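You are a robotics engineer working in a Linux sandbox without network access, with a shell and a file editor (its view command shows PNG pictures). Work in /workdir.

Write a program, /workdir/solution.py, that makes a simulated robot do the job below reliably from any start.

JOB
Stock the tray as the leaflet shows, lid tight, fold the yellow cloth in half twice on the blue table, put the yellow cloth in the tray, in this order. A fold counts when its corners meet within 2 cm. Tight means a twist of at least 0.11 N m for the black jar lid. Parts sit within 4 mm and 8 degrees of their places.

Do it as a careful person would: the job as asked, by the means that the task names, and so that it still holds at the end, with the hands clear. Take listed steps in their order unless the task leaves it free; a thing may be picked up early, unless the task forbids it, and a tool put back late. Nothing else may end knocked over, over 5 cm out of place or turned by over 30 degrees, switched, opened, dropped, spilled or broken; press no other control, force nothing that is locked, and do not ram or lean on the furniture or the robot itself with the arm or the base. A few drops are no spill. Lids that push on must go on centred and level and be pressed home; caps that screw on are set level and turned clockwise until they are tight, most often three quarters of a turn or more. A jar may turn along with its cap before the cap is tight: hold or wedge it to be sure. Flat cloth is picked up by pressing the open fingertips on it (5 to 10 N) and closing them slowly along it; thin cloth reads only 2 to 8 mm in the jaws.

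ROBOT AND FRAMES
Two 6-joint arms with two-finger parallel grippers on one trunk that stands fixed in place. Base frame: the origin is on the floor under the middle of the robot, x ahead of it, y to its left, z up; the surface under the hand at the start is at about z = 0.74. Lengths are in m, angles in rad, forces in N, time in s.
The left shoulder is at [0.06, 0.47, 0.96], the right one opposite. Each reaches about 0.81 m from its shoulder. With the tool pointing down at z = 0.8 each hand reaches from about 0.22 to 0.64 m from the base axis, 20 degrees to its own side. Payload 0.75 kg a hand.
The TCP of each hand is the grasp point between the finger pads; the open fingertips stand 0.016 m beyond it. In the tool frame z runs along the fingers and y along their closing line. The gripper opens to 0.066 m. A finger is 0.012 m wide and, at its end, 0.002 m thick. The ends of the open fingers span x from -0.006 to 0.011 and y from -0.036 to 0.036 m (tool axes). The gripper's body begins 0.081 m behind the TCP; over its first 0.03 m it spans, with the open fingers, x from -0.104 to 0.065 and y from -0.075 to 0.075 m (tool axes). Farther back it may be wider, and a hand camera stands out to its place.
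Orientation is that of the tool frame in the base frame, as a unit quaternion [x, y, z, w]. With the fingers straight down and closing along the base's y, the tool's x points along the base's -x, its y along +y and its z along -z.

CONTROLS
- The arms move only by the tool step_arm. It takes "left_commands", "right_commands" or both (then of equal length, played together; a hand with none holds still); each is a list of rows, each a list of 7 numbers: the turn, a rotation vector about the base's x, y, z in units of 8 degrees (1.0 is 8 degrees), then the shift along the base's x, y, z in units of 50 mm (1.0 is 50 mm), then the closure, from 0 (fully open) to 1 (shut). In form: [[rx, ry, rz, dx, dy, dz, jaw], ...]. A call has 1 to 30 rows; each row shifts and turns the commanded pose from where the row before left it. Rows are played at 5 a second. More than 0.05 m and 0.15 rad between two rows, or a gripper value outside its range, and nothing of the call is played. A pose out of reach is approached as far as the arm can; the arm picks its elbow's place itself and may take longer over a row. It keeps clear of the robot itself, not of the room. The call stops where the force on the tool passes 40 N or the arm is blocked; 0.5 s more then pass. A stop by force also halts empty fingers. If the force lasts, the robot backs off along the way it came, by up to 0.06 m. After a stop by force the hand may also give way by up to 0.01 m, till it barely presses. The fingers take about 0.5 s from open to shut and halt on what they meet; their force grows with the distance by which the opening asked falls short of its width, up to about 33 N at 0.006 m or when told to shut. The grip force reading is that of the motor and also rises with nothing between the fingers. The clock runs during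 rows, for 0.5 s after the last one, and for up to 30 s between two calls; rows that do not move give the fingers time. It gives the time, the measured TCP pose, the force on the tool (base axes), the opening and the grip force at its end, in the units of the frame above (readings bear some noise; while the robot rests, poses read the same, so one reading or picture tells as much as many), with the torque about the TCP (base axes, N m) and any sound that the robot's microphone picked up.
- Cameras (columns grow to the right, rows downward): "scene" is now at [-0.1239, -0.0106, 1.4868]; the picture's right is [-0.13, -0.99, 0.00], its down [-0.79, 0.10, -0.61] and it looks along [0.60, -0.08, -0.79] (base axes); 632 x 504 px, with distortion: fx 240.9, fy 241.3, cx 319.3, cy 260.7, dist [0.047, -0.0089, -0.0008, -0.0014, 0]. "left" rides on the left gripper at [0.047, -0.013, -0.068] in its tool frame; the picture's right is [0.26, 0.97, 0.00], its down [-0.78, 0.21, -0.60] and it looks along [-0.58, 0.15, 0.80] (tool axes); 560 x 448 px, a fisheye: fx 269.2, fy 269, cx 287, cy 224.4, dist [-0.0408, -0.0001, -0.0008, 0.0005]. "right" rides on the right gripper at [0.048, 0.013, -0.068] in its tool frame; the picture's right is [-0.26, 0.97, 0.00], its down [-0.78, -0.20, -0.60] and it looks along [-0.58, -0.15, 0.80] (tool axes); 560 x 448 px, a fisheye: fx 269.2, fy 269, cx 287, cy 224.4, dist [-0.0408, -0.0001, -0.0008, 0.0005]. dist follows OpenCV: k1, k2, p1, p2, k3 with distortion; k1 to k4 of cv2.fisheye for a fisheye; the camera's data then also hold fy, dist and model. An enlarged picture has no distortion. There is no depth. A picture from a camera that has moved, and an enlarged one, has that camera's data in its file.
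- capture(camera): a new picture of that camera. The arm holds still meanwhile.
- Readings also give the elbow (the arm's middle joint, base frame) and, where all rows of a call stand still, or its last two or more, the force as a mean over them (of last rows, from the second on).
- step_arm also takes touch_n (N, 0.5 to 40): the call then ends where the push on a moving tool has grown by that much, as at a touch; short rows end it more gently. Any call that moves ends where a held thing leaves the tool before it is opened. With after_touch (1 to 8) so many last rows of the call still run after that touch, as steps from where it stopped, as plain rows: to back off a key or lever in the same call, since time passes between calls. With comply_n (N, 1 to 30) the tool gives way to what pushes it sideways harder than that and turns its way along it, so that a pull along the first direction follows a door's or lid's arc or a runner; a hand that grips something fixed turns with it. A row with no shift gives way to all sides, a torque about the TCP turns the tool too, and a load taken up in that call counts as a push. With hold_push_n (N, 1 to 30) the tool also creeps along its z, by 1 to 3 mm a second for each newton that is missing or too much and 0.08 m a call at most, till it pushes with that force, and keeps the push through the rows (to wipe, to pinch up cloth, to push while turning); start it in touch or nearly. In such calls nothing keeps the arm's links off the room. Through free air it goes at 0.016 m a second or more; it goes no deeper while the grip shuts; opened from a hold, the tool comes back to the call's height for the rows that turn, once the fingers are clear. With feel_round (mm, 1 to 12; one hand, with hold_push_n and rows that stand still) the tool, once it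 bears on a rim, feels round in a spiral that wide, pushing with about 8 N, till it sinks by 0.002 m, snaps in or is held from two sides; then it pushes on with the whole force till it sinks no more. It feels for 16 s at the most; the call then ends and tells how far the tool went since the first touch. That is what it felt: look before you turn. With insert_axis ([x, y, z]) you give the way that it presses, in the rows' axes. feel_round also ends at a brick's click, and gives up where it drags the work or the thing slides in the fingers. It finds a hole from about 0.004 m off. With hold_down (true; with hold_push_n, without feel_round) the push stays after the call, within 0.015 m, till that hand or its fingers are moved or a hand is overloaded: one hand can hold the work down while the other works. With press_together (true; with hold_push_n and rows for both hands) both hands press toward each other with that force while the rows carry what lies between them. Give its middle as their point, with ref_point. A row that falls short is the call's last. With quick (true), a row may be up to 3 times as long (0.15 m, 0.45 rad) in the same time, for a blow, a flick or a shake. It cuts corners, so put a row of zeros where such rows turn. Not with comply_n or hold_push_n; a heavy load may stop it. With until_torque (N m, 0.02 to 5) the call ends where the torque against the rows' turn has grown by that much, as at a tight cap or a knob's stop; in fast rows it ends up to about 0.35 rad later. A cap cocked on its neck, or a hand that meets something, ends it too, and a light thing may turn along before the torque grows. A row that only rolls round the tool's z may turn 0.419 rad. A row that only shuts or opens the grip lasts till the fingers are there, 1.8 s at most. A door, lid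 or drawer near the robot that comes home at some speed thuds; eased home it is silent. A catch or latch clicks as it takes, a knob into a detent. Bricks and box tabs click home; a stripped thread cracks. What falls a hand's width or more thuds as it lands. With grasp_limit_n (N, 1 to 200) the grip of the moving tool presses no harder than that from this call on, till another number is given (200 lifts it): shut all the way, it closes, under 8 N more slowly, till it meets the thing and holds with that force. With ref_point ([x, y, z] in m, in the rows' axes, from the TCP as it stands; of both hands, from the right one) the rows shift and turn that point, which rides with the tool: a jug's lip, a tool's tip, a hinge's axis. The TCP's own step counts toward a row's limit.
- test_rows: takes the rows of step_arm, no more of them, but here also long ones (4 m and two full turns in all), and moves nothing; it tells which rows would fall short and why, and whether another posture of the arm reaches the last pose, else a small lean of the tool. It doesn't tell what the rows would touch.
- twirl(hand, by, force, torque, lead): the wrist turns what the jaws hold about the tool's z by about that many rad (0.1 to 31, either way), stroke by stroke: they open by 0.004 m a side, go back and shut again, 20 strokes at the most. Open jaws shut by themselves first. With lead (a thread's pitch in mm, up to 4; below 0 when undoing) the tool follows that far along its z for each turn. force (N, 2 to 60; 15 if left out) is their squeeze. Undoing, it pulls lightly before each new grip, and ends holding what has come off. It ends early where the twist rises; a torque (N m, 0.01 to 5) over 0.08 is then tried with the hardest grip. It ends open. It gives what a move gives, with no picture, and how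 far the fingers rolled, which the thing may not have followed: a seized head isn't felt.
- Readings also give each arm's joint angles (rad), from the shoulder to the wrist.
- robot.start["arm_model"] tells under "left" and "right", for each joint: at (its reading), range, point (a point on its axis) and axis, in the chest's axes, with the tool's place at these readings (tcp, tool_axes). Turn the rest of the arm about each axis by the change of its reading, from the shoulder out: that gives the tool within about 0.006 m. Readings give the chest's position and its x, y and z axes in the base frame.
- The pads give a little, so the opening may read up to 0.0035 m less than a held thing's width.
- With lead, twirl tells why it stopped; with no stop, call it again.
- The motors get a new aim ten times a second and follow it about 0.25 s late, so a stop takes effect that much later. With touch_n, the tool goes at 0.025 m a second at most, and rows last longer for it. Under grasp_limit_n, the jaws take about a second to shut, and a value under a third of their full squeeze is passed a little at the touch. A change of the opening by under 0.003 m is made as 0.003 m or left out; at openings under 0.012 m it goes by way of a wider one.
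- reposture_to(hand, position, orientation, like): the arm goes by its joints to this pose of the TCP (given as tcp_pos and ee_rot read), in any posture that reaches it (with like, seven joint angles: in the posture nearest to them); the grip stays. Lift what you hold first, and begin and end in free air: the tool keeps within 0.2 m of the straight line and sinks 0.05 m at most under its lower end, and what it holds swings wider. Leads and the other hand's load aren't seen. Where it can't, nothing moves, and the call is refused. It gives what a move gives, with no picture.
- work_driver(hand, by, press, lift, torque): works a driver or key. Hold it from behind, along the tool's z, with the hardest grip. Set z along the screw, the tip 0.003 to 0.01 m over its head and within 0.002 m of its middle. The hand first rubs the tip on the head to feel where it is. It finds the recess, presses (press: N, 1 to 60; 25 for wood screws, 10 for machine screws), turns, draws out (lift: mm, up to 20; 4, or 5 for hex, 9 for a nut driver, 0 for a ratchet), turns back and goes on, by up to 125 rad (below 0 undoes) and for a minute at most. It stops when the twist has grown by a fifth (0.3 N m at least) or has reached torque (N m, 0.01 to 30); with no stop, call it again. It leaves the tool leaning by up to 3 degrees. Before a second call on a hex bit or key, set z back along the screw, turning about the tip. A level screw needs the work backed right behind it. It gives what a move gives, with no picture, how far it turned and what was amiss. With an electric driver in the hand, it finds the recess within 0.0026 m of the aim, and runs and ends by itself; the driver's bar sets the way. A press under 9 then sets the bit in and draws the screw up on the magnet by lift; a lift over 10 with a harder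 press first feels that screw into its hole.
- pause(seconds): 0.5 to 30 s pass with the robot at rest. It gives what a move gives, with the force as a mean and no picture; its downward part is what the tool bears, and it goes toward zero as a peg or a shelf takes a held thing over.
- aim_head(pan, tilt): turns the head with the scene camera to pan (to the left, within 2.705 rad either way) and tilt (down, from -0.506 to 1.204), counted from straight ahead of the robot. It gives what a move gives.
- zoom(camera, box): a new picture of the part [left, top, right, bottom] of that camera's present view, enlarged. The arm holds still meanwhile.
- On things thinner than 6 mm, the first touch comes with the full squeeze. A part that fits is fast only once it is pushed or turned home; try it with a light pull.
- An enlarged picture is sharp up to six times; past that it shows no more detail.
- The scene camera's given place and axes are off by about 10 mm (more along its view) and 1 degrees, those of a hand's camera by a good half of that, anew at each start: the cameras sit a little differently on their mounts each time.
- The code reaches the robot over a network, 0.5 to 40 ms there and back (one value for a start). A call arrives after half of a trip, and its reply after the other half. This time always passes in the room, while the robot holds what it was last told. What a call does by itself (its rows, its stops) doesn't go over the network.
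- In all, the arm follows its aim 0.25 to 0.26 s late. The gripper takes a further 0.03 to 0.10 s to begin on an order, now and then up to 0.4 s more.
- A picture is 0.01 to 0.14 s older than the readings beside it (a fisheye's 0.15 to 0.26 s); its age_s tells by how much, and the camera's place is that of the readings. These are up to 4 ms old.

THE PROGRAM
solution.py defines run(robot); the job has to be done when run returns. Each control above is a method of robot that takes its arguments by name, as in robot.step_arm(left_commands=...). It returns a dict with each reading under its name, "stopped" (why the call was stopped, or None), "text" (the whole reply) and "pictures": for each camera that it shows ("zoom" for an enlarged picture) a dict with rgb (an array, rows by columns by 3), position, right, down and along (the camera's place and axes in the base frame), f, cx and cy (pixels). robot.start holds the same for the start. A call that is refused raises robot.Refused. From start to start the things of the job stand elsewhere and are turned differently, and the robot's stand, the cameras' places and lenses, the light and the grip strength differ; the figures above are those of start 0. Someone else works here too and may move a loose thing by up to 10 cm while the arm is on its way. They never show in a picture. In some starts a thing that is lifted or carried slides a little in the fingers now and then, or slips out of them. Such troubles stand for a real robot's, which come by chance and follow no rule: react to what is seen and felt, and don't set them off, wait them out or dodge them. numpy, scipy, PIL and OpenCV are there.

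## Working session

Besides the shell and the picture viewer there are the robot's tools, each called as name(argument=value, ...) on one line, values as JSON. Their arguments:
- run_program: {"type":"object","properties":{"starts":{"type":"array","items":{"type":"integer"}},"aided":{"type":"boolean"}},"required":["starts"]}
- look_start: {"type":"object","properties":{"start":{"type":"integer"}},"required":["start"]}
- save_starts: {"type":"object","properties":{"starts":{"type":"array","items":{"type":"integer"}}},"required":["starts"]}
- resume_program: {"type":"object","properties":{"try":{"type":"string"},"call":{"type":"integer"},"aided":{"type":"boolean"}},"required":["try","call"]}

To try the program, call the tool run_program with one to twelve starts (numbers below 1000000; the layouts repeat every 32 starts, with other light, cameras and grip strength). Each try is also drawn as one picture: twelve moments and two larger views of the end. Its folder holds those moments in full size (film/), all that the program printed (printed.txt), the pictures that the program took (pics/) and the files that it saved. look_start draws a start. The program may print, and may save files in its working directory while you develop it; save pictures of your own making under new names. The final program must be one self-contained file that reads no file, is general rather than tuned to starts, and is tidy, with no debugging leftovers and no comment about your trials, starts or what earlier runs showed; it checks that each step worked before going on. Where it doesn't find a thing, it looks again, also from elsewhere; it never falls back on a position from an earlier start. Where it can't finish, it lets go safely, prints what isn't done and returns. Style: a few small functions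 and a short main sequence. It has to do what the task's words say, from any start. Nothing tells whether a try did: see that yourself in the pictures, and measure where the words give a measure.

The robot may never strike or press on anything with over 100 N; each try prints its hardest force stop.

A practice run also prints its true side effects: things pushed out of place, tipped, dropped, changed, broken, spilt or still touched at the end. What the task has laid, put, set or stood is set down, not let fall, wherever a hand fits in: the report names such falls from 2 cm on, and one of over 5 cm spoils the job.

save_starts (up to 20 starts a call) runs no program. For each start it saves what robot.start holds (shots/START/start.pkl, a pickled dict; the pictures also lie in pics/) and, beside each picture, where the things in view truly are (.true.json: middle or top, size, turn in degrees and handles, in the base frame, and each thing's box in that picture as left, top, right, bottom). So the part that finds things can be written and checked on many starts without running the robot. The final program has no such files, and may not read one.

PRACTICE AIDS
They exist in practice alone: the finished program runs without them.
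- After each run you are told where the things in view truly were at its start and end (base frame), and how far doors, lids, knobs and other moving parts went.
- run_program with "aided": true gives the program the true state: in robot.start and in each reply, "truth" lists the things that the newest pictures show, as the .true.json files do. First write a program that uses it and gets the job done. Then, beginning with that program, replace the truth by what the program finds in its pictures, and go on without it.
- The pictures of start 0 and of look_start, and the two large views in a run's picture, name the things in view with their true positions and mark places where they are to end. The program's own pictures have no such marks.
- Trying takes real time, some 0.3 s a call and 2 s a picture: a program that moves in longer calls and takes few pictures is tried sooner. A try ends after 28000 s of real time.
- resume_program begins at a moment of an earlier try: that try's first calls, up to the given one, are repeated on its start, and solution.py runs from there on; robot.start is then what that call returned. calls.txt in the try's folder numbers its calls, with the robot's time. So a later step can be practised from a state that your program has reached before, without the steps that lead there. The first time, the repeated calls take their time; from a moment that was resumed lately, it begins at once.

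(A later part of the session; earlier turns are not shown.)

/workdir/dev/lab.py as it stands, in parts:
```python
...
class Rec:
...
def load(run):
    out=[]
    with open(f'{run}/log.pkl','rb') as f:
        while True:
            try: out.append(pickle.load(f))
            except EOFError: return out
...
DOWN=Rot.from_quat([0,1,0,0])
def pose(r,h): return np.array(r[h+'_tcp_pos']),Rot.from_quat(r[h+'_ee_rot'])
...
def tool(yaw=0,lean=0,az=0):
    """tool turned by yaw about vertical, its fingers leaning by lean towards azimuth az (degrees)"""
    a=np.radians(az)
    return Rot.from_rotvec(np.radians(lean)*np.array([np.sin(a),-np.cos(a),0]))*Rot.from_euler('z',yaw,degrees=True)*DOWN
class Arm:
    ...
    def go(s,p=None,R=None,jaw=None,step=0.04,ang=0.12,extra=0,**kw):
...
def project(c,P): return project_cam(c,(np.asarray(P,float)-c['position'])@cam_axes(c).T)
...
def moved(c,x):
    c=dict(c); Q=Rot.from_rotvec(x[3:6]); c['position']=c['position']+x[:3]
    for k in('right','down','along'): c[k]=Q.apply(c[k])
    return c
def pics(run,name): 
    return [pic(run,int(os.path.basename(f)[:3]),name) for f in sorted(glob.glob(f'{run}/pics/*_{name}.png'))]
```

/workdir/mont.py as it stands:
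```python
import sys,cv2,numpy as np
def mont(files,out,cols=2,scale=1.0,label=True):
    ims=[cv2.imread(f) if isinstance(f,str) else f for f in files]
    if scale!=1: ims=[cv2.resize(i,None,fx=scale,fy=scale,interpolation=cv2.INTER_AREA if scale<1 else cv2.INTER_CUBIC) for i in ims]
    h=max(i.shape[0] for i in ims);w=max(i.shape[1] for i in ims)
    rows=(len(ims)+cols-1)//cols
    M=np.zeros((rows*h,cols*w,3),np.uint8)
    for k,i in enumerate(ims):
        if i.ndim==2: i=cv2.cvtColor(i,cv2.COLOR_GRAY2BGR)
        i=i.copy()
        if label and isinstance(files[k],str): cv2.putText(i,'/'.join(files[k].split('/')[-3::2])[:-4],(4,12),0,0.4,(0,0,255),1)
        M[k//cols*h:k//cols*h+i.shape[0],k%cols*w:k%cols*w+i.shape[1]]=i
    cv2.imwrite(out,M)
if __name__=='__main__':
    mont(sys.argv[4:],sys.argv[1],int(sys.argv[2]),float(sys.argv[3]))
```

```bash
cd /workdir && cat > dev/edgefit.py <<'E'
import sys; sys.path.insert(0,'dev'); sys.path.insert(0,'.')
from lab import *
from mont import mont
from scipy.optimize import least_squares
from scipy.ndimage import map_coordinates
HOLES=[(0.120,0.080,0.0232),(0.120,0.010,0.0161),(0.120,-0.043,0.0108),(0.120,-0.092,0.0088)]
def tray_model():
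    P=[];N=[]
    for x,y,r in HOLES:
        a=np.linspace(0,2*np.pi,int(r*1500),endpoint=False); d=np.stack([np.cos(a),np.sin(a),0*a],-1)
        P.append([x,y,0.03]+r*d);N.append(d)
    for a,b,n in [((.154,-.115),(.154,.115),(-1,0)),((.09,.12),(.15,.12),(0,-1)),((.09,-.12),(.15,-.12),(0,1)),((.086,-.115),(.086,.115),(1,0))]:
        k=int(np.hypot(a[0]-b[0],a[1]-b[1])/0.005); p=np.linspace([*a,0.03],[*b,0.03],k)
        P.append(p);N.append(np.tile([*n,0],(k,1)))
    return np.vstack(P),np.vstack(N)
def sample(img,uv): return map_coordinates(img,[uv[...,1],uv[...,0]],order=1,mode='nearest')
def normals(c,P,N):
    T=np.cross(N,[0,0,1]); u=project(c,P); t=project(c,P+1e-4*T)-u; n=project(c,P+1e-4*N)-u
    m=np.stack([t[:,1],-t[:,0]],-1); m/=np.linalg.norm(m,axis=1,keepdims=True); m*=np.sign((m*n).sum(1))[:,None]
    return u,m
def fit(c,P,N,coarse=True):
    rgb=c['rgb'].astype(np.float32); F=rgb[...,0]-0.7*rgb[...,2]; H,W=F.shape
    x=np.zeros(6)
    if coarse:
        G=cv2.GaussianBlur(F,(0,0),3); gx=cv2.Sobel(G,-1,1,0)/8; gy=cv2.Sobel(G,-1,0,1)/8
        best=-1e9
        g=np.radians(np.arange(-7,7.1,1.0))
        for rz in np.radians([-4,-2,0,2,4]):
          for rx in g:
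            for ry in g:
                u,m=normals(moved(c,np.r_[0,0,0,rx,ry,rz]),P,N)
                s=np.clip(sample(gx,u)*m[:,0]+sample(gy,u)*m[:,1],-4,4).sum()
                if s>best:best=s;x=np.r_[0,0,0,rx,ry,rz]
    G=cv2.GaussianBlur(F,(0,0),0.8)
    for w in (14,10,6,4,3,2):
        u,m=normals(moved(c,x),P,N); t=np.arange(-w,w+.01,.25)
        pr=np.gradient(sample(G,u[:,None]+t[None,:,None]*m[:,None]),0.25,axis=1)
        pr=cv2.GaussianBlur(pr,(7,1),2)
        k=pr.argmax(1); st=pr.max(1); e=u+t[k][:,None]*m
        ok=(st>4)&(k>0)&(k<len(t)-1)&(u[:,0]>2)&(u[:,0]<W-3)&(u[:,1]>2)&(u[:,1]<H-3)&(sample(rgb[...,0],e+3*m)>70)&(sample(rgb[...,0],e-4*m)>0)
        s=least_squares(lambda x:np.r_[((project(moved(c,x),P[ok])-e[ok])*m[ok]).sum(1),x[:3]/0.03,x[3:]/0.15],x,loss='cauchy',f_scale=max(0.5,w/5),x_scale=[.001]*3+[.005]*3); x=s.x
    res=s.fun[:-6]
    return x,ok.sum(),np.median(abs(res)),e[ok]
if __name__=='__main__':
    run=sys.argv[1]; org=np.array([float(v) for v in sys.argv[2:4]]+[0.74])
    P,N=tray_model(); P=P+org
    log=load(run); caps=[(log[i-1],log[i]) for i in range(len(log)) if log[i][1]=='capture']
    ims=[];out=[]
    for c,(prev,cap) in zip(pics(run,'right')[1:],caps):
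        x,n,r,e=fit(c,P,N); p,Q=pose(prev[3],'right')
        tcp=c['position']+x[:3]+Rot.from_rotvec(x[3:]).apply(p-c['position'])
        print(p,'dcam',np.round(x[:3]*1000,1),'rot',np.round(np.degrees(x[3:]),1),'dtcp',np.round((tcp-p)*1000,1),n,round(r,2),prev[3]['right_joint angles'])
        out.append((x,prev[3],{k:v for k,v in c.items() if k!='rgb'},n,r))
        im=c['rgb'][:,:,::-1].copy()
        for u in project(c,P): cv2.circle(im,tuple(np.int32(u)),1,(0,0,255),-1)
        for u in project(moved(c,x),P): cv2.circle(im,tuple(np.int32(u)),1,(0,255,0),-1)
        ims.append(im)
    pickle.dump(out,open(run+'/fits.pkl','wb'))
    mont(ims[:16],'/tmp/m.png',4,0.6)
E
time python3 dev/edgefit.py runs/006_start1 0.45 -0.282
```

```text
[ 0.4185 -0.2792  0.9454] dcam [ -3.9   0.1 -11.2] rot [-5.4 -2.9  0.7] dtcp [-0.3 -5.7 -7.4] 164 0.23 [0.483, 0.223, 0.0, 1.667, 0.01, 1.269, 0.482]
[ 0.4958 -0.2807  0.9032] dcam [-2.2  2.2 -8.2] rot [-5.7 -2.   0.8] dtcp [ 0.3 -3.8 -5.1] 156 0.23 [0.405, 0.478, 0.0, 1.417, 0.012, 1.246, 0.403]
[ 0.5456 -0.2115  0.8677] dcam [-1.5  3.6 -6.9] rot [-5.8 -2.   0.1] dtcp [ 0.8 -3.1 -3.8] 184 0.22 [0.485, 0.798, 0.0, 0.972, 0.01, 1.374, 0.48]
[ 0.5642 -0.2122  0.8194] dcam [-0.3  3.8 -6.7] rot [-5.8 -1.7  0.2] dtcp [ 1.8 -2.9 -3.7] 170 0.23 [0.469, 0.932, 0.0, 0.88, 0.01, 1.337, 0.468]
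[ 0.5626 -0.213   0.8268] dcam [-0.4  3.8 -7.1] rot [-5.9 -1.7  0.1] dtcp [ 1.6 -3.1 -4.1] 168 0.22 [0.469, 0.932, 0.0, 0.857, 0.01, 1.377, 0.468]
[ 0.5664 -0.2113  0.8207] dcam [ 1.4  5.6 -4.1] rot [-5.9 -1.5  0.2] dtcp [ 3.1 -1.3 -4. ] 194 0.23 [0.466, 0.942, 0.0, 0.855, 0.017, 1.351, -0.061]
[ 0.5654 -0.2138  0.8106] dcam [-2.1  3.3 -8.8] rot [-5.8 -1.7  0.3] dtcp [ 0.1 -3.2 -3.9] 123 0.2 [0.468, 0.948, 0.0, 0.881, 0.005, 1.323, 0.99]
[ 0.563  -0.2129  0.8048] dcam [-0.1  4.3 -7.2] rot [-4.9 -1.3  1.5] dtcp [ 1.4  1.  -5.2] 155 0.23 [0.473, 0.768, 0.0, 1.272, -0.002, 0.869, 0.468]
[ 0.5625 -0.3537  0.8113] dcam [ 0.8  3.1 -5.5] rot [-5.7 -0.2  1.4] dtcp [ 1.4 -2.6 -3.8] 125 0.2 [0.22, 0.754, 0.0, 1.255, 0.021, 1.157, 0.215]
[ 0.5661 -0.353   0.8315] dcam [ 7.6  9.2 -1.8] rot [-3.3 -2.1  2.7] dtcp [ 8.6 12.2  1.7] 139 0.24 [0.302, 0.466, 0.0, 1.957, -1.674, 0.199, 1.897]
[ 0.4459 -0.2817  0.8421] dcam [ 0.4  0.5 -8. ] rot [-5.  -1.5  2.1] dtcp [ 2.6 -3.6 -5.5] 154 0.22 [0.449, 0.429, 0.0, 1.73, 0.014, 0.981, 0.442]
[ 0.3468 -0.282   0.8376] dcam [ -0.4  -3.3 -10.4] rot [-4.3 -2.1  3.1] dtcp [ 2.8 -5.7 -7.7] 188 0.25 [0.574, 0.22, 0.0, 2.093, 0.014, 0.84, 0.562]
[ 0.3467 -0.1825  0.8434] dcam [-2.1 -4.5 -9.5] rot [-4.  -2.9  3.1] dtcp [ 1.9 -6.5 -6.2] 145 0.26 [0.782, 0.361, 0.0, 1.836, 0.01, 0.935, 0.773]
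[ 0.3469 -0.1834  0.8433] dcam [ 4.5  4.5 -9.5] rot [-4.6 -3.3  1.8] dtcp [  7.4   0.1 -10.2] 128 0.25 [0.775, 0.37, 0.0, 1.824, 0.024, 0.958, -0.284]
[ 0.3977 -0.2804  0.8759] dcam [-1.  -2.  -9.6] rot [-4.8 -2.1  2.3] dtcp [ 2.  -5.8 -6.7] 181 0.24 [0.504, 0.26, 0.0, 1.868, 0.016, 1.025, 0.494]
[ 0.3977 -0.2806  0.876 ] dcam [-2.1 -2.3 -5.5] rot [-4.6 -1.6  2.3] dtcp [ 0.4 -5.9 -3. ] 105 0.22 [0.504, 0.26, 0.0, 1.868, 0.016, 1.025, 0.494]
[ 0.3977 -0.2808  0.8761] dcam [-3.1  4.5  2.5] rot [ 4.7 -1.7  0.1] dtcp [-1.  10.1  3.2] 22 0.16 [0.504, 0.26, 0.0, 1.869, 0.014, 1.025, 0.494]
real	0m6.313s
user	0m5.998s
sys	0m0.169s
```

View /tmp/m.png

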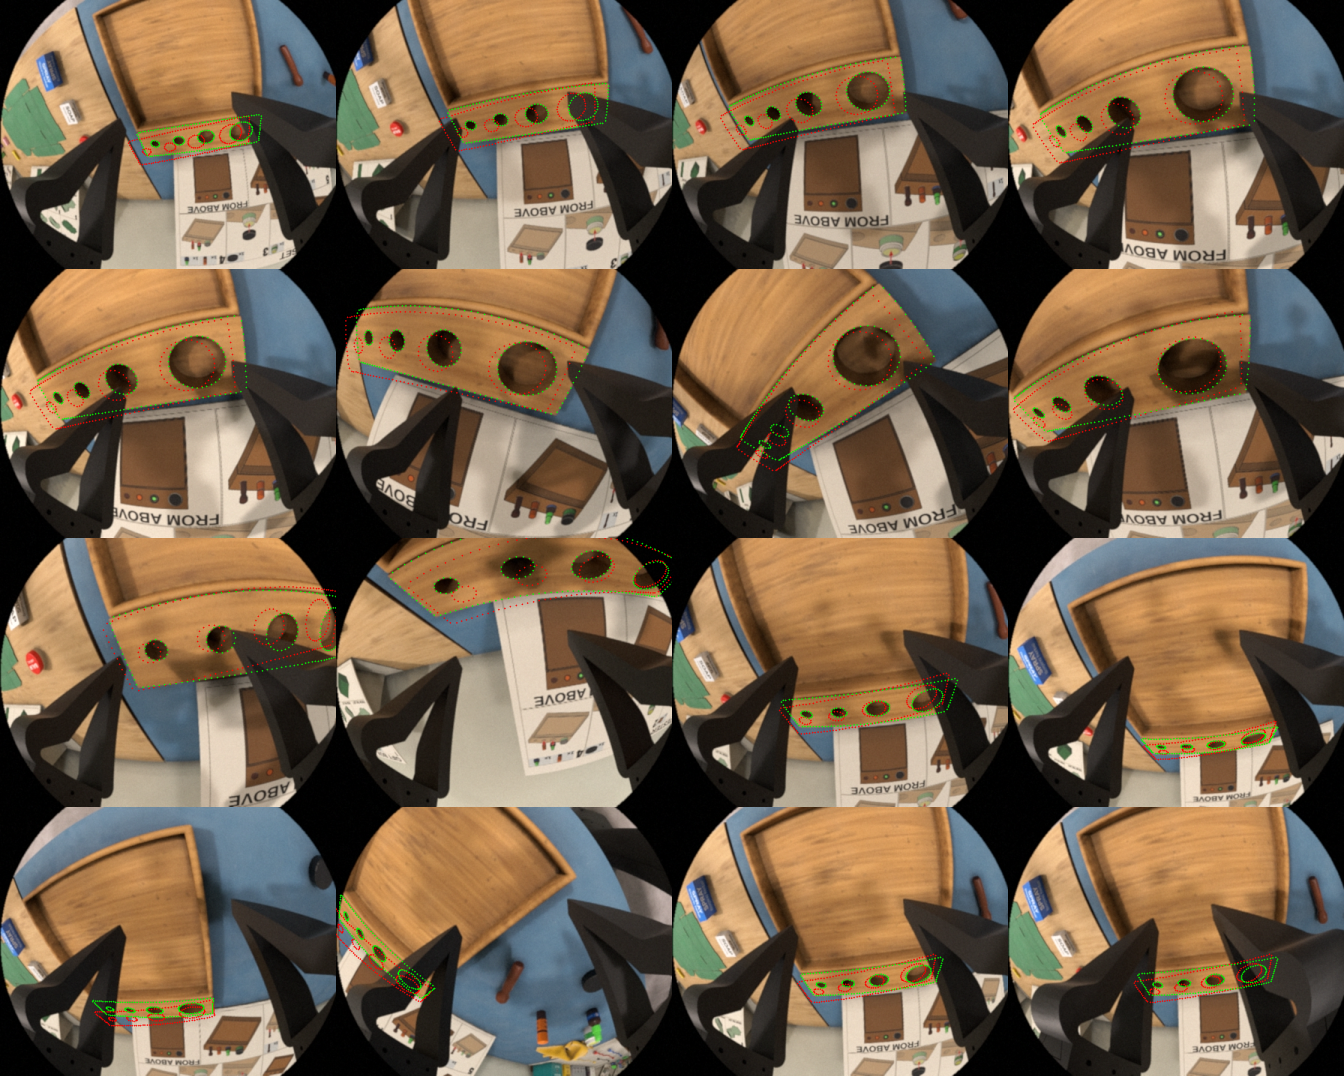

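```bash
cd /workdir && cat >> dev/lab.py <<'E'

def fk(model,q,chest=np.array([0,0,0.96]),full=False):
    """tool pose from joint angles"""
    R=Rot.identity(); t=np.zeros(3); pts=[];axs=[]
    for i in range(7):
        a=np.array(model['axis'][i],float); p=np.array(model['point'][i])
        if not a.any(): continue
        a/=np.linalg.norm(a)
        pts.append(R.apply(p)+t+chest); axs.append(R.apply(a))
        Q=Rot.from_rotvec(a*(q[i]-model['at'][i])); t=t+R.apply(p-Q.apply(p)); R=R*Q
    T=R.apply(model['tcp'])+t+chest; Q=R*Rot.from_matrix(np.array(model['tool_axes']).T)
    return (T,Q,np.array(pts),np.array(axs)) if full else (T,Q)
E
cat > dev/calib1.py <<'E'
import sys; sys.path.insert(0,'dev'); sys.path.insert(0,'.')
from lab import *
from scipy.optimize import least_squares
run=sys.argv[1]
log=load(run); M=log[0][3]['arm_model']['right']
F=[f for f in pickle.load(open(run+'/fits.pkl','rb')) if f[3]>100]
J=[0,1,3,4,5,6]
for x,r,c,n,_ in F[:4]:
    p,Q=pose(r,'right'); T,Rr=fk(M,r['right_joint angles']); print('fk err',(T-p)*1000,np.degrees((Rr*Q.inv()).as_rotvec()), Q.inv().apply(c['position']-p))
def resid(z,sag):
    out=[]
    for x,r,c,n,_ in F:
        q=np.array(r['right_joint angles']); p,Q=pose(r,'right')
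        T0,R0,pts,axs=fk(M,q,full=True)
        dq=np.zeros(7); dq[J]=z[:6]
        if sag:
            tq=np.einsum('ij,ij->i',axs,np.cross(pts[4]-pts,[0,0,-1])); dq[1]+=z[12]*tq[1]; dq[3]+=z[13]*tq[2]
        T1,R1=fk(M,q+dq); D=R1*R0.inv(); pt=p+T1-T0; Qt=D*Q
        cp=pt+Qt.apply(Q.inv().apply(c['position']-p)+z[6:9]); cR=Qt*Rot.from_rotvec(z[9:12])*Q.inv()
        e=np.r_[(cp-c['position']-x[:3])*1000,np.degrees((cR*Rot.from_rotvec(x[3:]).inv()).as_rotvec())]
        out.append(e)
    return np.array(out)
for sag in (0,1):
    s=least_squares(lambda z:np.r_[(resid(z,sag)*[1,1,1,3,3,3]).ravel(),z[:6]/0.1,z[6:9]/0.005,z[9:12]/0.01,z[12:]/0.05],np.zeros(14),loss='soft_l1')
    print('offs deg',np.degrees(s.x[:6]),'mount',s.x[6:9]*1000,np.degrees(s.x[9:12]),'sag',s.x[12:]); print(np.round(resid(s.x,sag),1))
E
python3 dev/calib1.py runs/006_start1
```

```text
fk err [-0.0027 -0.631   0.1196] [ 0.0213 -0.0459 -0.0512] [ 0.0469  0.0121 -0.0682]
fk err [0.2273 0.1058 0.4532] [ 0.0418 -0.0406 -0.0383] [ 0.0468  0.0124 -0.0681]
fk err [ 0.0344 -0.3625 -0.0196] [-0.0235  0.0029 -0.1029] [ 0.0466  0.0124 -0.0681]
fk err [-0.0084 -0.141   0.2452] [-0.037   0.0206 -0.0103] [ 0.047   0.0124 -0.068 ]
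offs deg [ 2.0219 -0.6303  0.2015 -5.5577  1.0716  2.8785] mount [-3.6231 -0.6747 10.4012] [0.6231 0.1306 0.0223] sag [0. 0.]
[[ 3.4 -2.2  2.2 -0.2  0.9  0. ]
 [ 1.3 -1.5  0.2 -0.   0.5 -0. ]
 [-0.1 -0.6 -0.6  0.1 -0.1  0.1]
 [-1.3 -0.1 -0.6  0.1 -0.2  0.2]
 [-1.3 -0.2 -0.2  0.1 -0.3  0.2]
 [-3.1  0.3 -1.1  0.2 -0.7  0.2]
 [-0.4 -1.2  0.2  0.3  0.1  0.1]
 [-0.2  0.9  0.8  0.2 -0.1  0.1]
 [-1.3  0.1 -1.4 -0.1 -0.3  0. ]
 [ 0.7  2.2  2.2  0.8  0.3  0.3]
 [-1.2 -0.8 -0.3 -0.   0.   0. ]
 [ 0.1  0.3  1.1 -0.1  0.3 -0.3]
 [ 1.3  2.3  0.2 -0.2  0.1 -0.8]
 [-5.1 -2.9  3.5  0.5 -0.   0.5]
 [ 0.5 -0.2  0.6 -0.3  0.3 -0.3]
 [ 1.6  0.1 -3.5 -0.4 -0.2 -0.3]]
offs deg [ 2.06   -0.2696  0.7064 -5.5727  1.2467  2.9066] mount [-3.2222 -1.2596 10.1674] [0.5883 0.0736 0.0282] sag [-0.0049 -0.0539]
[[ 4.1 -2.   2.6 -0.2  0.9  0. ]
 [ 1.8 -1.3  0.5 -0.   0.4 -0. ]
 [ 0.1 -0.4 -0.3  0.1 -0.2  0.1]
 [-1.2  0.  -0.4  0.2 -0.3  0.2]
 [-1.2 -0.1  0.1  0.1 -0.4  0.2]
 [-2.6  0.2 -0.8  0.3 -0.8  0.2]
 [-0.5 -0.9  0.4  0.3 -0.   0.1]
 [-0.1  1.   0.4  0.2 -0.1  0.1]
 [-1.   0.  -1.5 -0.1 -0.3  0. ]
 [ 0.5  1.5  0.6  0.7  0.3  0.3]
 [-1.  -0.9 -0.6 -0.1  0.1  0. ]
 [-0.1  0.   0.7 -0.3  0.5 -0.3]
 [ 1.2  2.4 -0.2 -0.3  0.1 -0.8]
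 [-4.4 -2.9  3.2  0.4  0.1  0.5]
 [ 0.8 -0.1  0.5 -0.3  0.4 -0.3]
 [ 1.9  0.2 -3.6 -0.5 -0.1 -0.3]]
```

```bash
cd /workdir && cat > solution.py <<'E'
import sys; sys.path.insert(0,'/workdir/dev')
from lab import *
def run(robot):
    rb=Rec(robot); L=Arm(rb,'left'); A=Arm(rb,'right')
    T=[t for t in robot.start['truth'] if t['name']=='tray'][0]['top']; o=np.array([T[0]+0.034,T[1],0])
    L.go([0.28,0.41,1.1],DOWN)
    A.go(o+[-0.05,0,0.97],DOWN)
    rb.aim_head(pan=-0.2,tilt=0.85)
    rb.capture(camera='right')
    rb.zoom(camera='right',box=[160,110,260,250]); rb.zoom(camera='right',box=[350,110,450,250])
    A.go(o+[-0.05,0,0.82],DOWN)
    c=rb.capture(camera='scene')['pictures']['scene']
    u,v=project(c,A.p+[0,0,0.02]); rb.zoom(camera='scene',box=[u-50,v-40,u+50,v+40])
    A.go(R=tool(90))
    rb.zoom(camera='scene',box=[u-50,v-40,u+50,v+40])
    A.go(jaw=1)
    rb.zoom(camera='scene',box=[u-50,v-40,u+50,v+40])
    A.go(R=DOWN)
    rb.zoom(camera='scene',box=[u-50,v-40,u+50,v+40])
    A.go(o+[-0.05,0,0.9],DOWN,jaw=0)
    rng=np.random.default_rng(0)
    for i in range(30):
        yaw=rng.uniform(-70,70) if i%3 else 0; lean=rng.uniform(0,30) if i%2 else 0; az=rng.uniform(-90,90)
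        R=tool(yaw,lean,az); h=rng.uniform(0.85,0.96)
        look=R.apply([-0.3,0,1]); p=o+[0.05,rng.uniform(-.05,.05),0.77]-look/-look[2]*(h-0.77)
        p[0]=min(p[0],0.52)
        A.go(p,R,extra=2); rb.capture(camera='right')
    A.go([0.3,-0.5,1.05],DOWN)
    rb.capture(camera='scene')
    u,v=project(c,o+[0,0,0.76]);w=c['f']*0.24; rb.zoom(camera='scene',box=[u-w,v-w*.8,u+w,v+w*.8])
    for p,R in [([0.38,0.02,0.95],tool(-45)),([0.38,0.02,0.95],tool(-80)),([0.42,-0.05,0.95],tool(-50,25,-50)),([0.42,-0.1,0.9],tool(0,40,-55)),([0.35,-0.1,0.9],tool(-20,30,-55)),([0.33,0.0,0.9],tool(-30)),([0.4,0.15,0.95],tool(-50)),([0.3,0.2,0.98],tool(-50)),([0.3,0.2,0.9],tool(-60,20,-60)),([0.45,0.1,0.9],tool(-70))]:
        L.go(p,R,extra=2); rb.capture(camera='left')
E
```

```text
(no output)
```

run_program(starts=[1,2,3], aided=true)

```text
start 1: the program ran to its end; ended at 119 s after 99 calls; force stops 0; side effects: none; picture: runs/007_start1/film.png
truly, at the start (base frame, m): white tester jar middle [0.428, 0.22, 0.766], turned 163.0 degrees; tester spray middle [0.39, 0.119, 0.779], turned -48.0 degrees; orange roll-on middle [0.472, 0.031, 0.775], turned -25.0 degrees; massage stick middle [0.454, -0.083, 0.749], turned -62.0 degrees; black jar lid middle [0.347, 0.009, 0.747], turned 91.0 degrees; yellow cloth middle [0.548, 0.353, 0.757], its own corners [[0.504, 0.285, 0.741], [0.478, 0.408, 0.769], [0.589, 0.332, 0.768], [0.615, 0.229, 0.742]], 28% lying open; blue table top [0.546, 0.018, 0.74], turned 90.0 degrees; tray top [0.416, -0.282, 0.746], turned -90.0 degrees; wooden tray middle [0.45, -0.282, 0.755], turned -90.0 degrees
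truly, at the end (base frame, m): white tester jar middle [0.428, 0.22, 0.766], turned 163.0 degrees; tester spray middle [0.39, 0.119, 0.779], turned -48.0 degrees; orange roll-on middle [0.472, 0.031, 0.775], turned -25.0 degrees; massage stick middle [0.454, -0.083, 0.749], turned -62.0 degrees; black jar lid middle [0.347, 0.009, 0.747], turned 91.0 degrees; yellow cloth middle [0.548, 0.353, 0.757], its own corners [[0.504, 0.285, 0.741], [0.478, 0.408, 0.769], [0.589, 0.332, 0.768], [0.615, 0.229, 0.742]], 28% lying open; blue table top [0.546, 0.018, 0.74], turned 90.0 degrees; tray top [0.416, -0.282, 0.746], turned -90.0 degrees; spray carton middle [0.346, -0.56, 0.756], turned -6.0 degrees; soap middle [0.461, -0.56, 0.75], turned -6.0 degrees; tray leaflet middle [0.729, -0.145, 0.873], turned -92.0 degrees; gift box right front ear middle [0.326, -0.726, 0.741], turned to -0.0 degrees (shut 90.0, open 0.0); gift box inner wall middle [0.446, -0.673, 0.741], turned to -0.0 degrees (shut 90.0, open 0.0); gift box wall top middle [0.446, -0.7, 0.741], turned to -0.0 degrees (shut 90.0, open 0.0); balm tin middle [0.551, -0.565, 0.749], turned -90.0 degrees; gift box front wall middle [0.446, -0.727, 0.741], turned to -0.0 degrees (shut 90.0, open 0.0)
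truly, parts that move: gift box inner wall turns from 90 (shut) to 0 (open) degrees: -0 at the start, -0 to -0 on the way, -0 at the end; gift box wall top turns from 90 (shut) to 0 (open) degrees: -0 at the start, -0 to -0 on the way, -0 at the end; gift box front wall turns from 90 (shut) to 0 (open) degrees: -0 at the start, -0 to -0 on the way, -0 at the end; gift box right front ear turns from 90 (shut) to 0 (open) degrees: -0 at the start, -0 to -0 on the way, -0 at the end

start 2: the program ran to its end; ended at 119 s after 99 calls; force stops 0; side effects: none; picture: runs/007_start2/film.png
truly, at the start (base frame, m): white tester jar middle [0.544, 0.084, 0.766], turned 114.0 degrees; tester spray middle [0.508, 0.185, 0.779], turned 75.0 degrees; orange roll-on middle [0.28, 0.043, 0.775], turned -27.0 degrees; massage stick middle [0.412, -0.047, 0.749], turned -74.0 degrees; black jar lid middle [0.459, 0.07, 0.747], turned -119.0 degrees; yellow cloth middle [0.57, 0.298, 0.758], its own corners [[0.517, 0.238, 0.741], [0.494, 0.38, 0.742], [0.631, 0.268, 0.755], [0.627, 0.163, 0.741]], 28% lying open; blue table top [0.546, 0.018, 0.74], turned 90.0 degrees; tray top [0.416, -0.282, 0.746], turned -90.0 degrees; wooden tray middle [0.45, -0.282, 0.755], turned -90.0 degrees; tray leaflet middle [0.746, -0.186, 0.873], turned -91.0 degrees
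truly, at the end (base frame, m): white tester jar middle [0.544, 0.084, 0.766], turned 114.0 degrees; tester spray middle [0.508, 0.185, 0.779], turned 75.0 degrees; orange roll-on middle [0.28, 0.043, 0.775], turned -27.0 degrees; massage stick middle [0.412, -0.047, 0.749], turned -74.0 degrees; black jar lid middle [0.459, 0.07, 0.747], turned -119.0 degrees; yellow cloth middle [0.57, 0.298, 0.758], its own corners [[0.517, 0.238, 0.741], [0.494, 0.38, 0.742], [0.631, 0.268, 0.755], [0.627, 0.163, 0.741]], 28% lying open; blue table top [0.546, 0.018, 0.74], turned 90.0 degrees; tray top [0.416, -0.282, 0.746], turned -90.0 degrees; spray carton middle [0.346, -0.56, 0.756], turned -6.0 degrees; soap middle [0.461, -0.56, 0.75], turned -6.0 degrees; gift box inner wall middle [0.446, -0.673, 0.741], turned to -0.0 degrees (shut 90.0, open 0.0); gift box right front ear middle [0.325, -0.726, 0.741], turned to -0.0 degrees (shut 90.0, open 0.0); balm tin middle [0.551, -0.565, 0.749], turned -90.0 degrees; gift box wall top middle [0.446, -0.7, 0.741], turned to -0.0 degrees (shut 90.0, open 0.0); wooden tray middle [0.45, -0.282, 0.755], turned -90.0 degrees; tray leaflet middle [0.746, -0.186, 0.873], turned -91.0 degrees
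truly, parts that move: gift box inner wall turns from 90 (shut) to 0 (open) degrees: -0 at the start, -0 to -0 on the way, -0 at the end; gift box wall top turns from 90 (shut) to 0 (open) degrees: -0 at the start, -0 to -0 on the way, -0 at the end; gift box front wall turns from 90 (shut) to 0 (open) degrees: -0 at the start, -0 to -0 on the way, -0 at the end; gift box right front ear turns from 90 (shut) to 0 (open) degrees: -0 at the start, -0 to -0 on the way, -0 at the end

start 3: the program ran to its end; ended at 117 s after 99 calls; force stops 0; side effects: none; picture: runs/007_start3/film.png
truly, at the start (base frame, m): white tester jar middle [0.498, 0.133, 0.766], turned 73.0 degrees; tester spray middle [0.442, 0.022, 0.779], turned -59.0 degrees; orange roll-on middle [0.492, -0.109, 0.775], turned 145.0 degrees; massage stick middle [0.376, -0.092, 0.749], turned -107.0 degrees; black jar lid middle [0.315, 0.026, 0.747], turned -125.0 degrees; yellow cloth middle [0.529, 0.352, 0.758], its own corners [[0.484, 0.29, 0.741], [0.429, 0.433, 0.753], [0.563, 0.338, 0.778], [0.616, 0.258, 0.743]], 29% lying open; blue table top [0.546, 0.018, 0.74], turned 90.0 degrees; tray top [0.416, -0.282, 0.746], turned -90.0 degrees; wooden tray middle [0.45, -0.282, 0.755], turned -90.0 degrees; tray leaflet middle [0.739, -0.124, 0.873], turned -89.0 degrees
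truly, at the end (base frame, m): white tester jar middle [0.498, 0.133, 0.766], turned 73.0 degrees; tester spray middle [0.442, 0.022, 0.779], turned -59.0 degrees; orange roll-on middle [0.492, -0.109, 0.775], turned 145.0 degrees; massage stick middle [0.376, -0.092, 0.749], turned -107.0 degrees; black jar lid middle [0.315, 0.026, 0.747], turned -125.0 degrees; yellow cloth middle [0.529, 0.352, 0.758], its own corners [[0.484, 0.29, 0.741], [0.429, 0.433, 0.753], [0.563, 0.338, 0.778], [0.616, 0.258, 0.743]], 29% lying open; blue table top [0.546, 0.018, 0.74], turned 90.0 degrees; tray top [0.416, -0.282, 0.746], turned -90.0 degrees; spray carton middle [0.346, -0.56, 0.756], turned -6.0 degrees; soap middle [0.461, -0.56, 0.75], turned -6.0 degrees; tray leaflet middle [0.739, -0.124, 0.873], turned -89.0 degrees; gift box inner wall middle [0.446, -0.673, 0.741], turned to -0.0 degrees (shut 90.0, open 0.0); gift box right front ear middle [0.325, -0.726, 0.741], turned to -0.0 degrees (shut 90.0, open 0.0); gift box wall top middle [0.446, -0.7, 0.741], turned to -0.0 degrees (shut 90.0, open 0.0); balm tin middle [0.551, -0.565, 0.749], turned -90.0 degrees; gift box front wall middle [0.446, -0.728, 0.741], turned to -0.0 degrees (shut 90.0, open 0.0)
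truly, parts that move: gift box inner wall turns from 90 (shut) to 0 (open) degrees: -0 at the start, -0 to -0 on the way, -0 at the end; gift box wall top turns from 90 (shut) to 0 (open) degrees: -0 at the start, -0 to -0 on the way, -0 at the end; gift box front wall turns from 90 (shut) to 0 (open) degrees: -0 at the start, -0 to -0 on the way, -0 at the end; gift box right front ear turns from 90 (shut) to 0 (open) degrees: -0 at the start, -0 to -0 on the way, -0 at the end
```

```bash
cd /workdir; tail -1 runs/007_start1/log.txt | cut -c1-60; ls -l --time-style=full-iso runs/007_start?/log.txt runs/007_start?/solution.py | cut -c40-; python3 mont.py /tmp/m.png 3 0.8 $(ls runs/007_start1/pics/0*zoom.png | head -6)
```

```text
[98 t=119 w=189] left cmd [0.45 0.1  0.9 ] err mm [-2.6 -2.9
6 17:11:31.149542528 +0000 runs/007_start1/log.txt
6 17:08:21.257798067 +0000 runs/007_start1/solution.py
6 17:11:26.839890835 +0000 runs/007_start2/log.txt
6 17:08:23.529738832 +0000 runs/007_start2/solution.py
6 17:11:29.014125940 +0000 runs/007_start3/log.txt
6 17:08:23.142420545 +0000 runs/007_start3/solution.py
```

View /tmp/m.png

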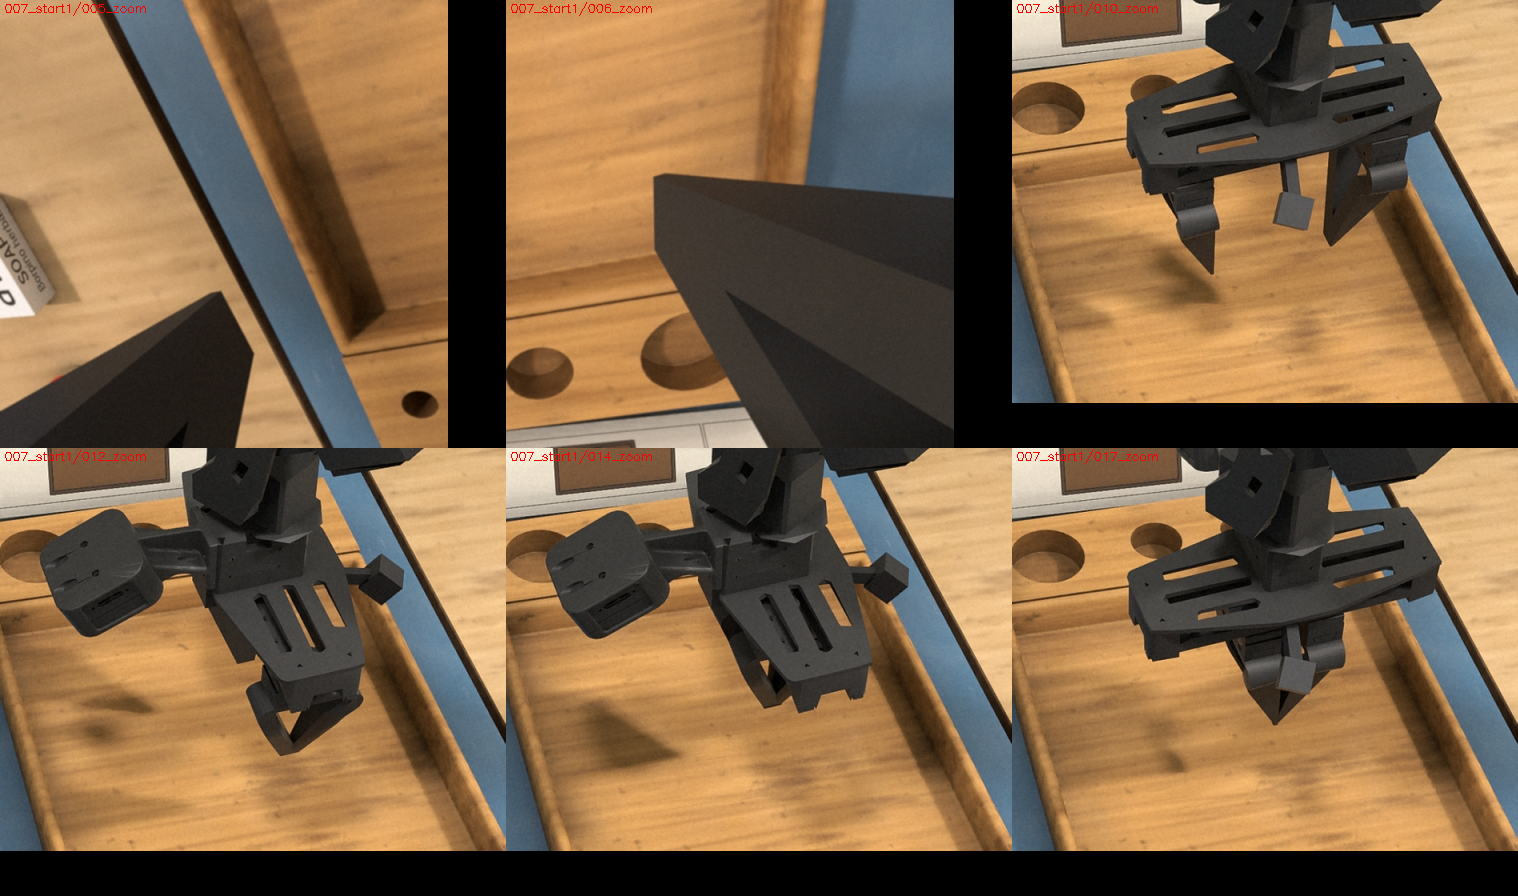

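```bash
cd /workdir && cat > dev/edgefit.py <<'E'
import sys; sys.path.insert(0,'dev'); sys.path.insert(0,'.')
from lab import *
from mont import mont
from scipy.optimize import least_squares
from scipy.ndimage import map_coordinates
HOLES=[(0.120,0.080,0.0232),(0.120,0.010,0.0161),(0.120,-0.043,0.0108),(0.120,-0.092,0.0088)]
def tray_model(eye,rho=0.003):
    P=[];N=[];G=[]
    for i,(x,y,r) in enumerate(HOLES):
        a=np.linspace(0,2*np.pi,int(r*1500),endpoint=False); d=np.stack([np.cos(a),np.sin(a),0*a],-1)
        P.append([x,y,0.03]+r*d);N.append(d);G+=[i]*len(a)
    for i,(a,b,n,rr) in enumerate([((.154,-.115),(.154,.115),(-1,0),0),((.09,.12),(.15,.12),(0,-1),0),((.09,-.12),(.15,-.12),(0,1),0),((.086,-.115),(.086,.115),(1,0),0),
        ((-.145,.12),(.075,.12),(0,-1),rho),((-.145,-.12),(.075,-.12),(0,1),rho),((-.154,-.11),(-.154,.11),(1,0),rho)]):
        k=int(np.hypot(a[0]-b[0],a[1]-b[1])/0.006); p=np.linspace([*a,0.03],[*b,0.03],k); n=np.array([*n,0.])
        if rr:
            if (eye-p[0])@n<0.01: continue
            p=p+rr*n-[0,0,rr]; m=np.cross(np.cross(n,[0,0,1]),eye-p[0]); m/=np.linalg.norm(m); p=p-rr*m*np.sign(m@n)
        P.append(p);N.append(np.tile(n,(k,1)));G+=[4+i]*k
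    return np.vstack(P),np.vstack(N),np.array(G)
def sample(img,uv): return map_coordinates(img,[uv[...,1],uv[...,0]],order=1,mode='nearest')
def normals(c,P,N):
    T=np.cross(N,[0,0,1]); u=project(c,P); t=project(c,P+1e-4*T)-u; n=project(c,P+1e-4*N)-u
    m=np.stack([t[:,1],-t[:,0]],-1); m/=np.linalg.norm(m,axis=1,keepdims=True); m*=np.sign((m*n).sum(1))[:,None]
    return u,m
def fit(c,org,coarse=True):
    rgb=c['rgb'].astype(np.float32); F=rgb[...,0]-0.7*rgb[...,2]; H,W=F.shape
    x=np.zeros(6); P,N,Gr=tray_model(c['position']-org);P=P+org
    if coarse:
        G=cv2.GaussianBlur(F,(0,0),3); gx=cv2.Sobel(G,-1,1,0)/8; gy=cv2.Sobel(G,-1,0,1)/8
        best=-1e9
        g=np.radians(np.arange(-8,8.1,1.0))
        for rz in np.radians([-6,-3,0,3,6]):
          for rx in g:
            for ry in g:
                u,m=normals(moved(c,np.r_[0,0,0,rx,ry,rz]),P,N)
                s=np.clip(sample(gx,u)*m[:,0]+sample(gy,u)*m[:,1],-3,3).sum()
                if s>best:best=s;x=np.r_[0,0,0,rx,ry,rz]
    G=cv2.GaussianBlur(F,(0,0),0.8)
    for w in (12,9,6,4,3,2):
        P,N,Gr=tray_model(c['position']+x[:3]-org);P=P+org
        u,m=normals(moved(c,x),P,N); t=np.arange(-w,w+.01,.1)
        pr=np.gradient(sample(G,u[:,None]+t[None,:,None]*m[:,None]),0.1,axis=1)
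        pr=cv2.GaussianBlur(pr,(25,1),5)
        k=pr.argmax(1); st=pr.max(1); e=u+t[k][:,None]*m
        ok=(st>4)&(k>0)&(k<len(t)-1)&(u[:,0]>2)&(u[:,0]<W-3)&(u[:,1]>2)&(u[:,1]<H-3)&(sample(rgb[...,0],e+2*m)>70)
        s=least_squares(lambda x:np.r_[((project(moved(c,x),P[ok])-e[ok])*m[ok]).sum(1),x[:3]/0.03,x[3:]/0.15],x,loss='cauchy',f_scale=max(0.5,w/5),x_scale=[.001]*3+[.005]*3); x=s.x
    res=s.fun[:-6]
    return x,dict(P=P[ok],N=N[ok],G=Gr[ok],e=e[ok],m=m[ok],res=res)
if __name__=='__main__':
  for run in sys.argv[1:]:
    org=np.array([0.45,-0.282,0.74])
    log=load(run); out=[]
    for h in ('right','left'):
        caps=[(log[i-1],log[i]) for i in range(len(log)) if log[i][1]=='capture' and log[i][2]['camera']==h]
        ims=[]
        for c,(prev,cap) in zip(pics(run,h)[1:],caps):
            x,o=fit(c,org); o.update(x=x,r=prev[3],h=h,c={k:v for k,v in c.items() if k!='rgb'}); out.append(o)
            im=c['rgb'][:,:,::-1].copy()
            for u in project(moved(c,x),tray_model(c['position']-org)[0]+org): cv2.circle(im,tuple(np.int32(u)),1,(0,255,0),-1)
            ims.append(im)
        print(run,h,[(len(o['res']),round(np.median(abs(o['res'])),2)) for o in out if o['h']==h].__repr__().replace('np.float64',''))
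    pickle.dump(out,open(run+'/fits.pkl','wb'))
  mont(ims[:10],'/tmp/m.png',4,0.6)
E
time python3 dev/edgefit.py runs/007_start?
```

```text
runs/007_start1 right [(228, (0.28)), (154, (0.19)), (130, (0.33)), (171, (0.22)), (169, (0.2)), (229, (0.2)), (263, (0.2)), (233, (0.28)), (215, (0.21)), (202, (0.22)), (209, (0.21)), (198, (0.25)), (204, (0.2)), (185, (0.21)), (234, (0.2)), (210, (0.2)), (187, (0.2)), (215, (0.21)), (225, (0.23)), (209, (0.27)), (237, (0.2)), (237, (0.29)), (211, (0.19)), (246, (0.19)), (245, (0.2)), (185, (0.21)), (229, (0.2)), (225, (0.2)), (197, (0.2)), (222, (0.2)), (200, (0.22))]
runs/007_start1 left [(183, (0.19)), (168, (0.18)), (204, (0.11)), (181, (0.18)), (115, (0.2)), (98, (0.18)), (96, (0.21)), (142, (0.21)), (143, (0.23)), (186, (0.14))]
runs/007_start2 right [(261, (0.19)), (167, (0.19)), (253, (0.19)), (180, (0.19)), (196, (0.17)), (226, (0.19)), (252, (0.12)), (250, (0.19)), (216, (0.2)), (202, (0.2)), (207, (0.2)), (203, (0.19)), (208, (0.11)), (193, (0.19)), (214, (0.19)), (209, (0.19)), (191, (0.18)), (207, (0.19)), (235, (0.22)), (226, (0.19)), (241, (0.19)), (231, (0.2)), (234, (0.19)), (244, (0.11)), (245, (0.19)), (195, (0.19)), (224, (0.11)), (221, (0.19)), (223, (0.2)), (225, (0.19)), (211, (0.2))]
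runs/007_start2 left [(187, (0.2)), (218, (0.2)), (216, (0.18)), (176, (0.27)), (160, (0.23)), (133, (0.28)), (132, (0.2)), (151, (0.2)), (146, (0.35)), (138, (0.34))]
runs/007_start3 right [(255, (0.17)), (168, (0.12)), (256, (0.11)), (180, (0.18)), (196, (0.18)), (224, (0.11)), (258, (0.11)), (227, (0.12)), (215, (0.2)), (207, (0.19)), (204, (0.19)), (211, (0.19)), (207, (0.1)), (186, (0.11)), (230, (0.11)), (218, (0.12)), (180, (0.1)), (216, (0.19)), (245, (0.2)), (215, (0.16)), (224, (0.11)), (232, (0.12)), (222, (0.18)), (242, (0.11)), (245, (0.17)), (186, (0.19)), (228, (0.1)), (233, (0.1)), (225, (0.19)), (226, (0.19)), (218, (0.19))]
runs/007_start3 left [(189, (0.19)), (190, (0.22)), (208, (0.18)), (176, (0.19)), (136, (0.21)), (123, (0.23)), (141, (0.21)), (142, (0.23)), (89, (0.3)), (177, (0.18))]
real	0m52.550s
user	0m50.225s
sys	0m0.365s
```

View /tmp/m.png

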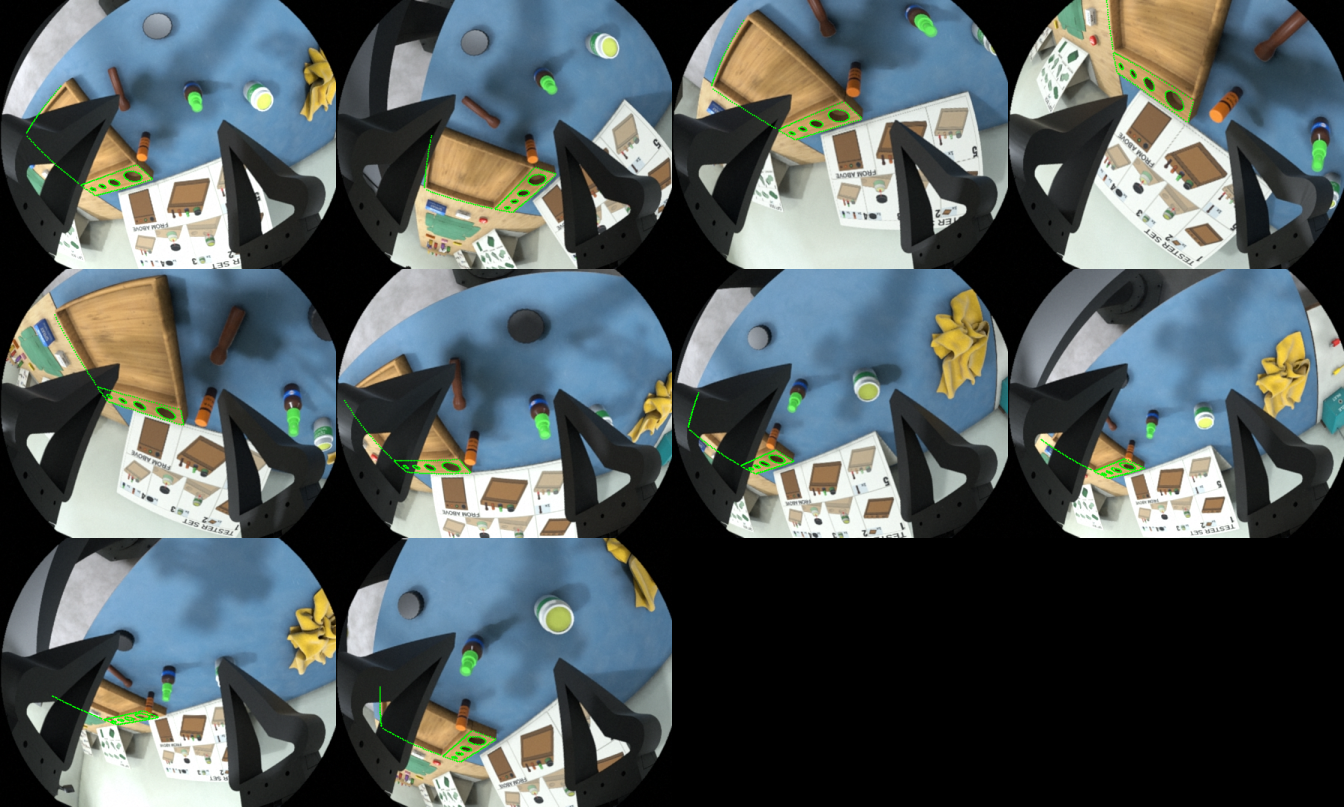

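```bash
cd /workdir && cat > dev/calib2.py <<'E'
import sys; sys.path.insert(0,'dev'); sys.path.insert(0,'.')
from lab import *
from scipy.optimize import least_squares
F=[o for r in (1,2,3) for o in pickle.load(open(f'runs/007_start{r}/fits.pkl','rb')) if o['h']=='right' and len(o['res'])>150]
# geometry: per group normal offset (11), hole xy (8), pixel bias for holes and for outer edges
def geo(o,g):
    P=o['P']+o['N']*g[:11][o['G']][:,None]
    for i in range(4): P[o['G']==i,:2]+=g[11+2*i:13+2*i]
    return P,np.where(o['G']<4,g[19],np.where(o['G']==7,g[21],g[20]))
def res(o,x,g):
    P,b=geo(o,g); return ((project(moved(o['c'],x),P)-o['e'])*o['m']).sum(1)+b
g=np.zeros(22)
for it in range(4):
    A=np.zeros((22,22));b=np.zeros(22);rs=[]
    for o in F:
        s=least_squares(lambda x:res(o,x,g),o['x'],loss='cauchy',f_scale=.4,x_scale=[.001]*3+[.005]*3); o['x']=s.x; r=s.fun; rs.append(np.median(abs(r)))
        w=1/np.sqrt(1+(r/.4)**2)
        Jx=np.stack([(res(o,o['x']+e*1e-6,g)-r)/1e-6 for e in np.eye(6)],1)*w[:,None]
        Jg=np.stack([(res(o,o['x'],g+e*1e-6)-r)/1e-6 for e in np.eye(22)],1)*w[:,None]
        Jg=Jg-Jx@np.linalg.lstsq(Jx,Jg,rcond=None)[0]
        A+=Jg.T@Jg;b+=Jg.T@(r*w)
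    pr=np.r_[[1/0.001**2]*19,1,1,1]*0.3; pr[[4,5,6]]*=1e6; pr[[11,13,15,17]]*=1e6;pr[[12,18]]*=0.1
    g=g-np.linalg.solve(A+np.diag(pr),b+pr*g)
    print(np.mean(rs),np.round(g[:19]*1000,2),g[19:])
pickle.dump(g,open('dev/g.pkl','wb'))
E
time python3 dev/calib2.py
```

```text
0.1779262763820185 [ 0.13  0.07 -0.02 -0.08 -0.    0.    0.   -0.23 -0.01 -0.23 -0.12  0.   -0.03 -0.   -0.03  0.   -0.04  0.   -0.03] [-0.2512 -0.027   0.9872]
0.09423992235455511 [ 0.16  0.08 -0.01 -0.08 -0.   -0.    0.   -0.27 -0.01 -0.26 -0.12  0.   -0.03 -0.   -0.04  0.   -0.05 -0.   -0.04] [-0.2997 -0.0288  1.1333]
0.09191904559261058 [ 0.16  0.09 -0.01 -0.09 -0.   -0.    0.   -0.29 -0.01 -0.26 -0.12  0.   -0.03 -0.   -0.04  0.   -0.06 -0.   -0.05] [-0.3101 -0.0304  1.1724]
0.0923253321270247 [ 0.16  0.09 -0.01 -0.09 -0.   -0.    0.   -0.3  -0.01 -0.26 -0.12  0.   -0.03 -0.   -0.04  0.   -0.06 -0.   -0.05] [-0.3124 -0.0309  1.1825]
real	0m3.712s
user	0m3.570s
sys	0m0.110s
```

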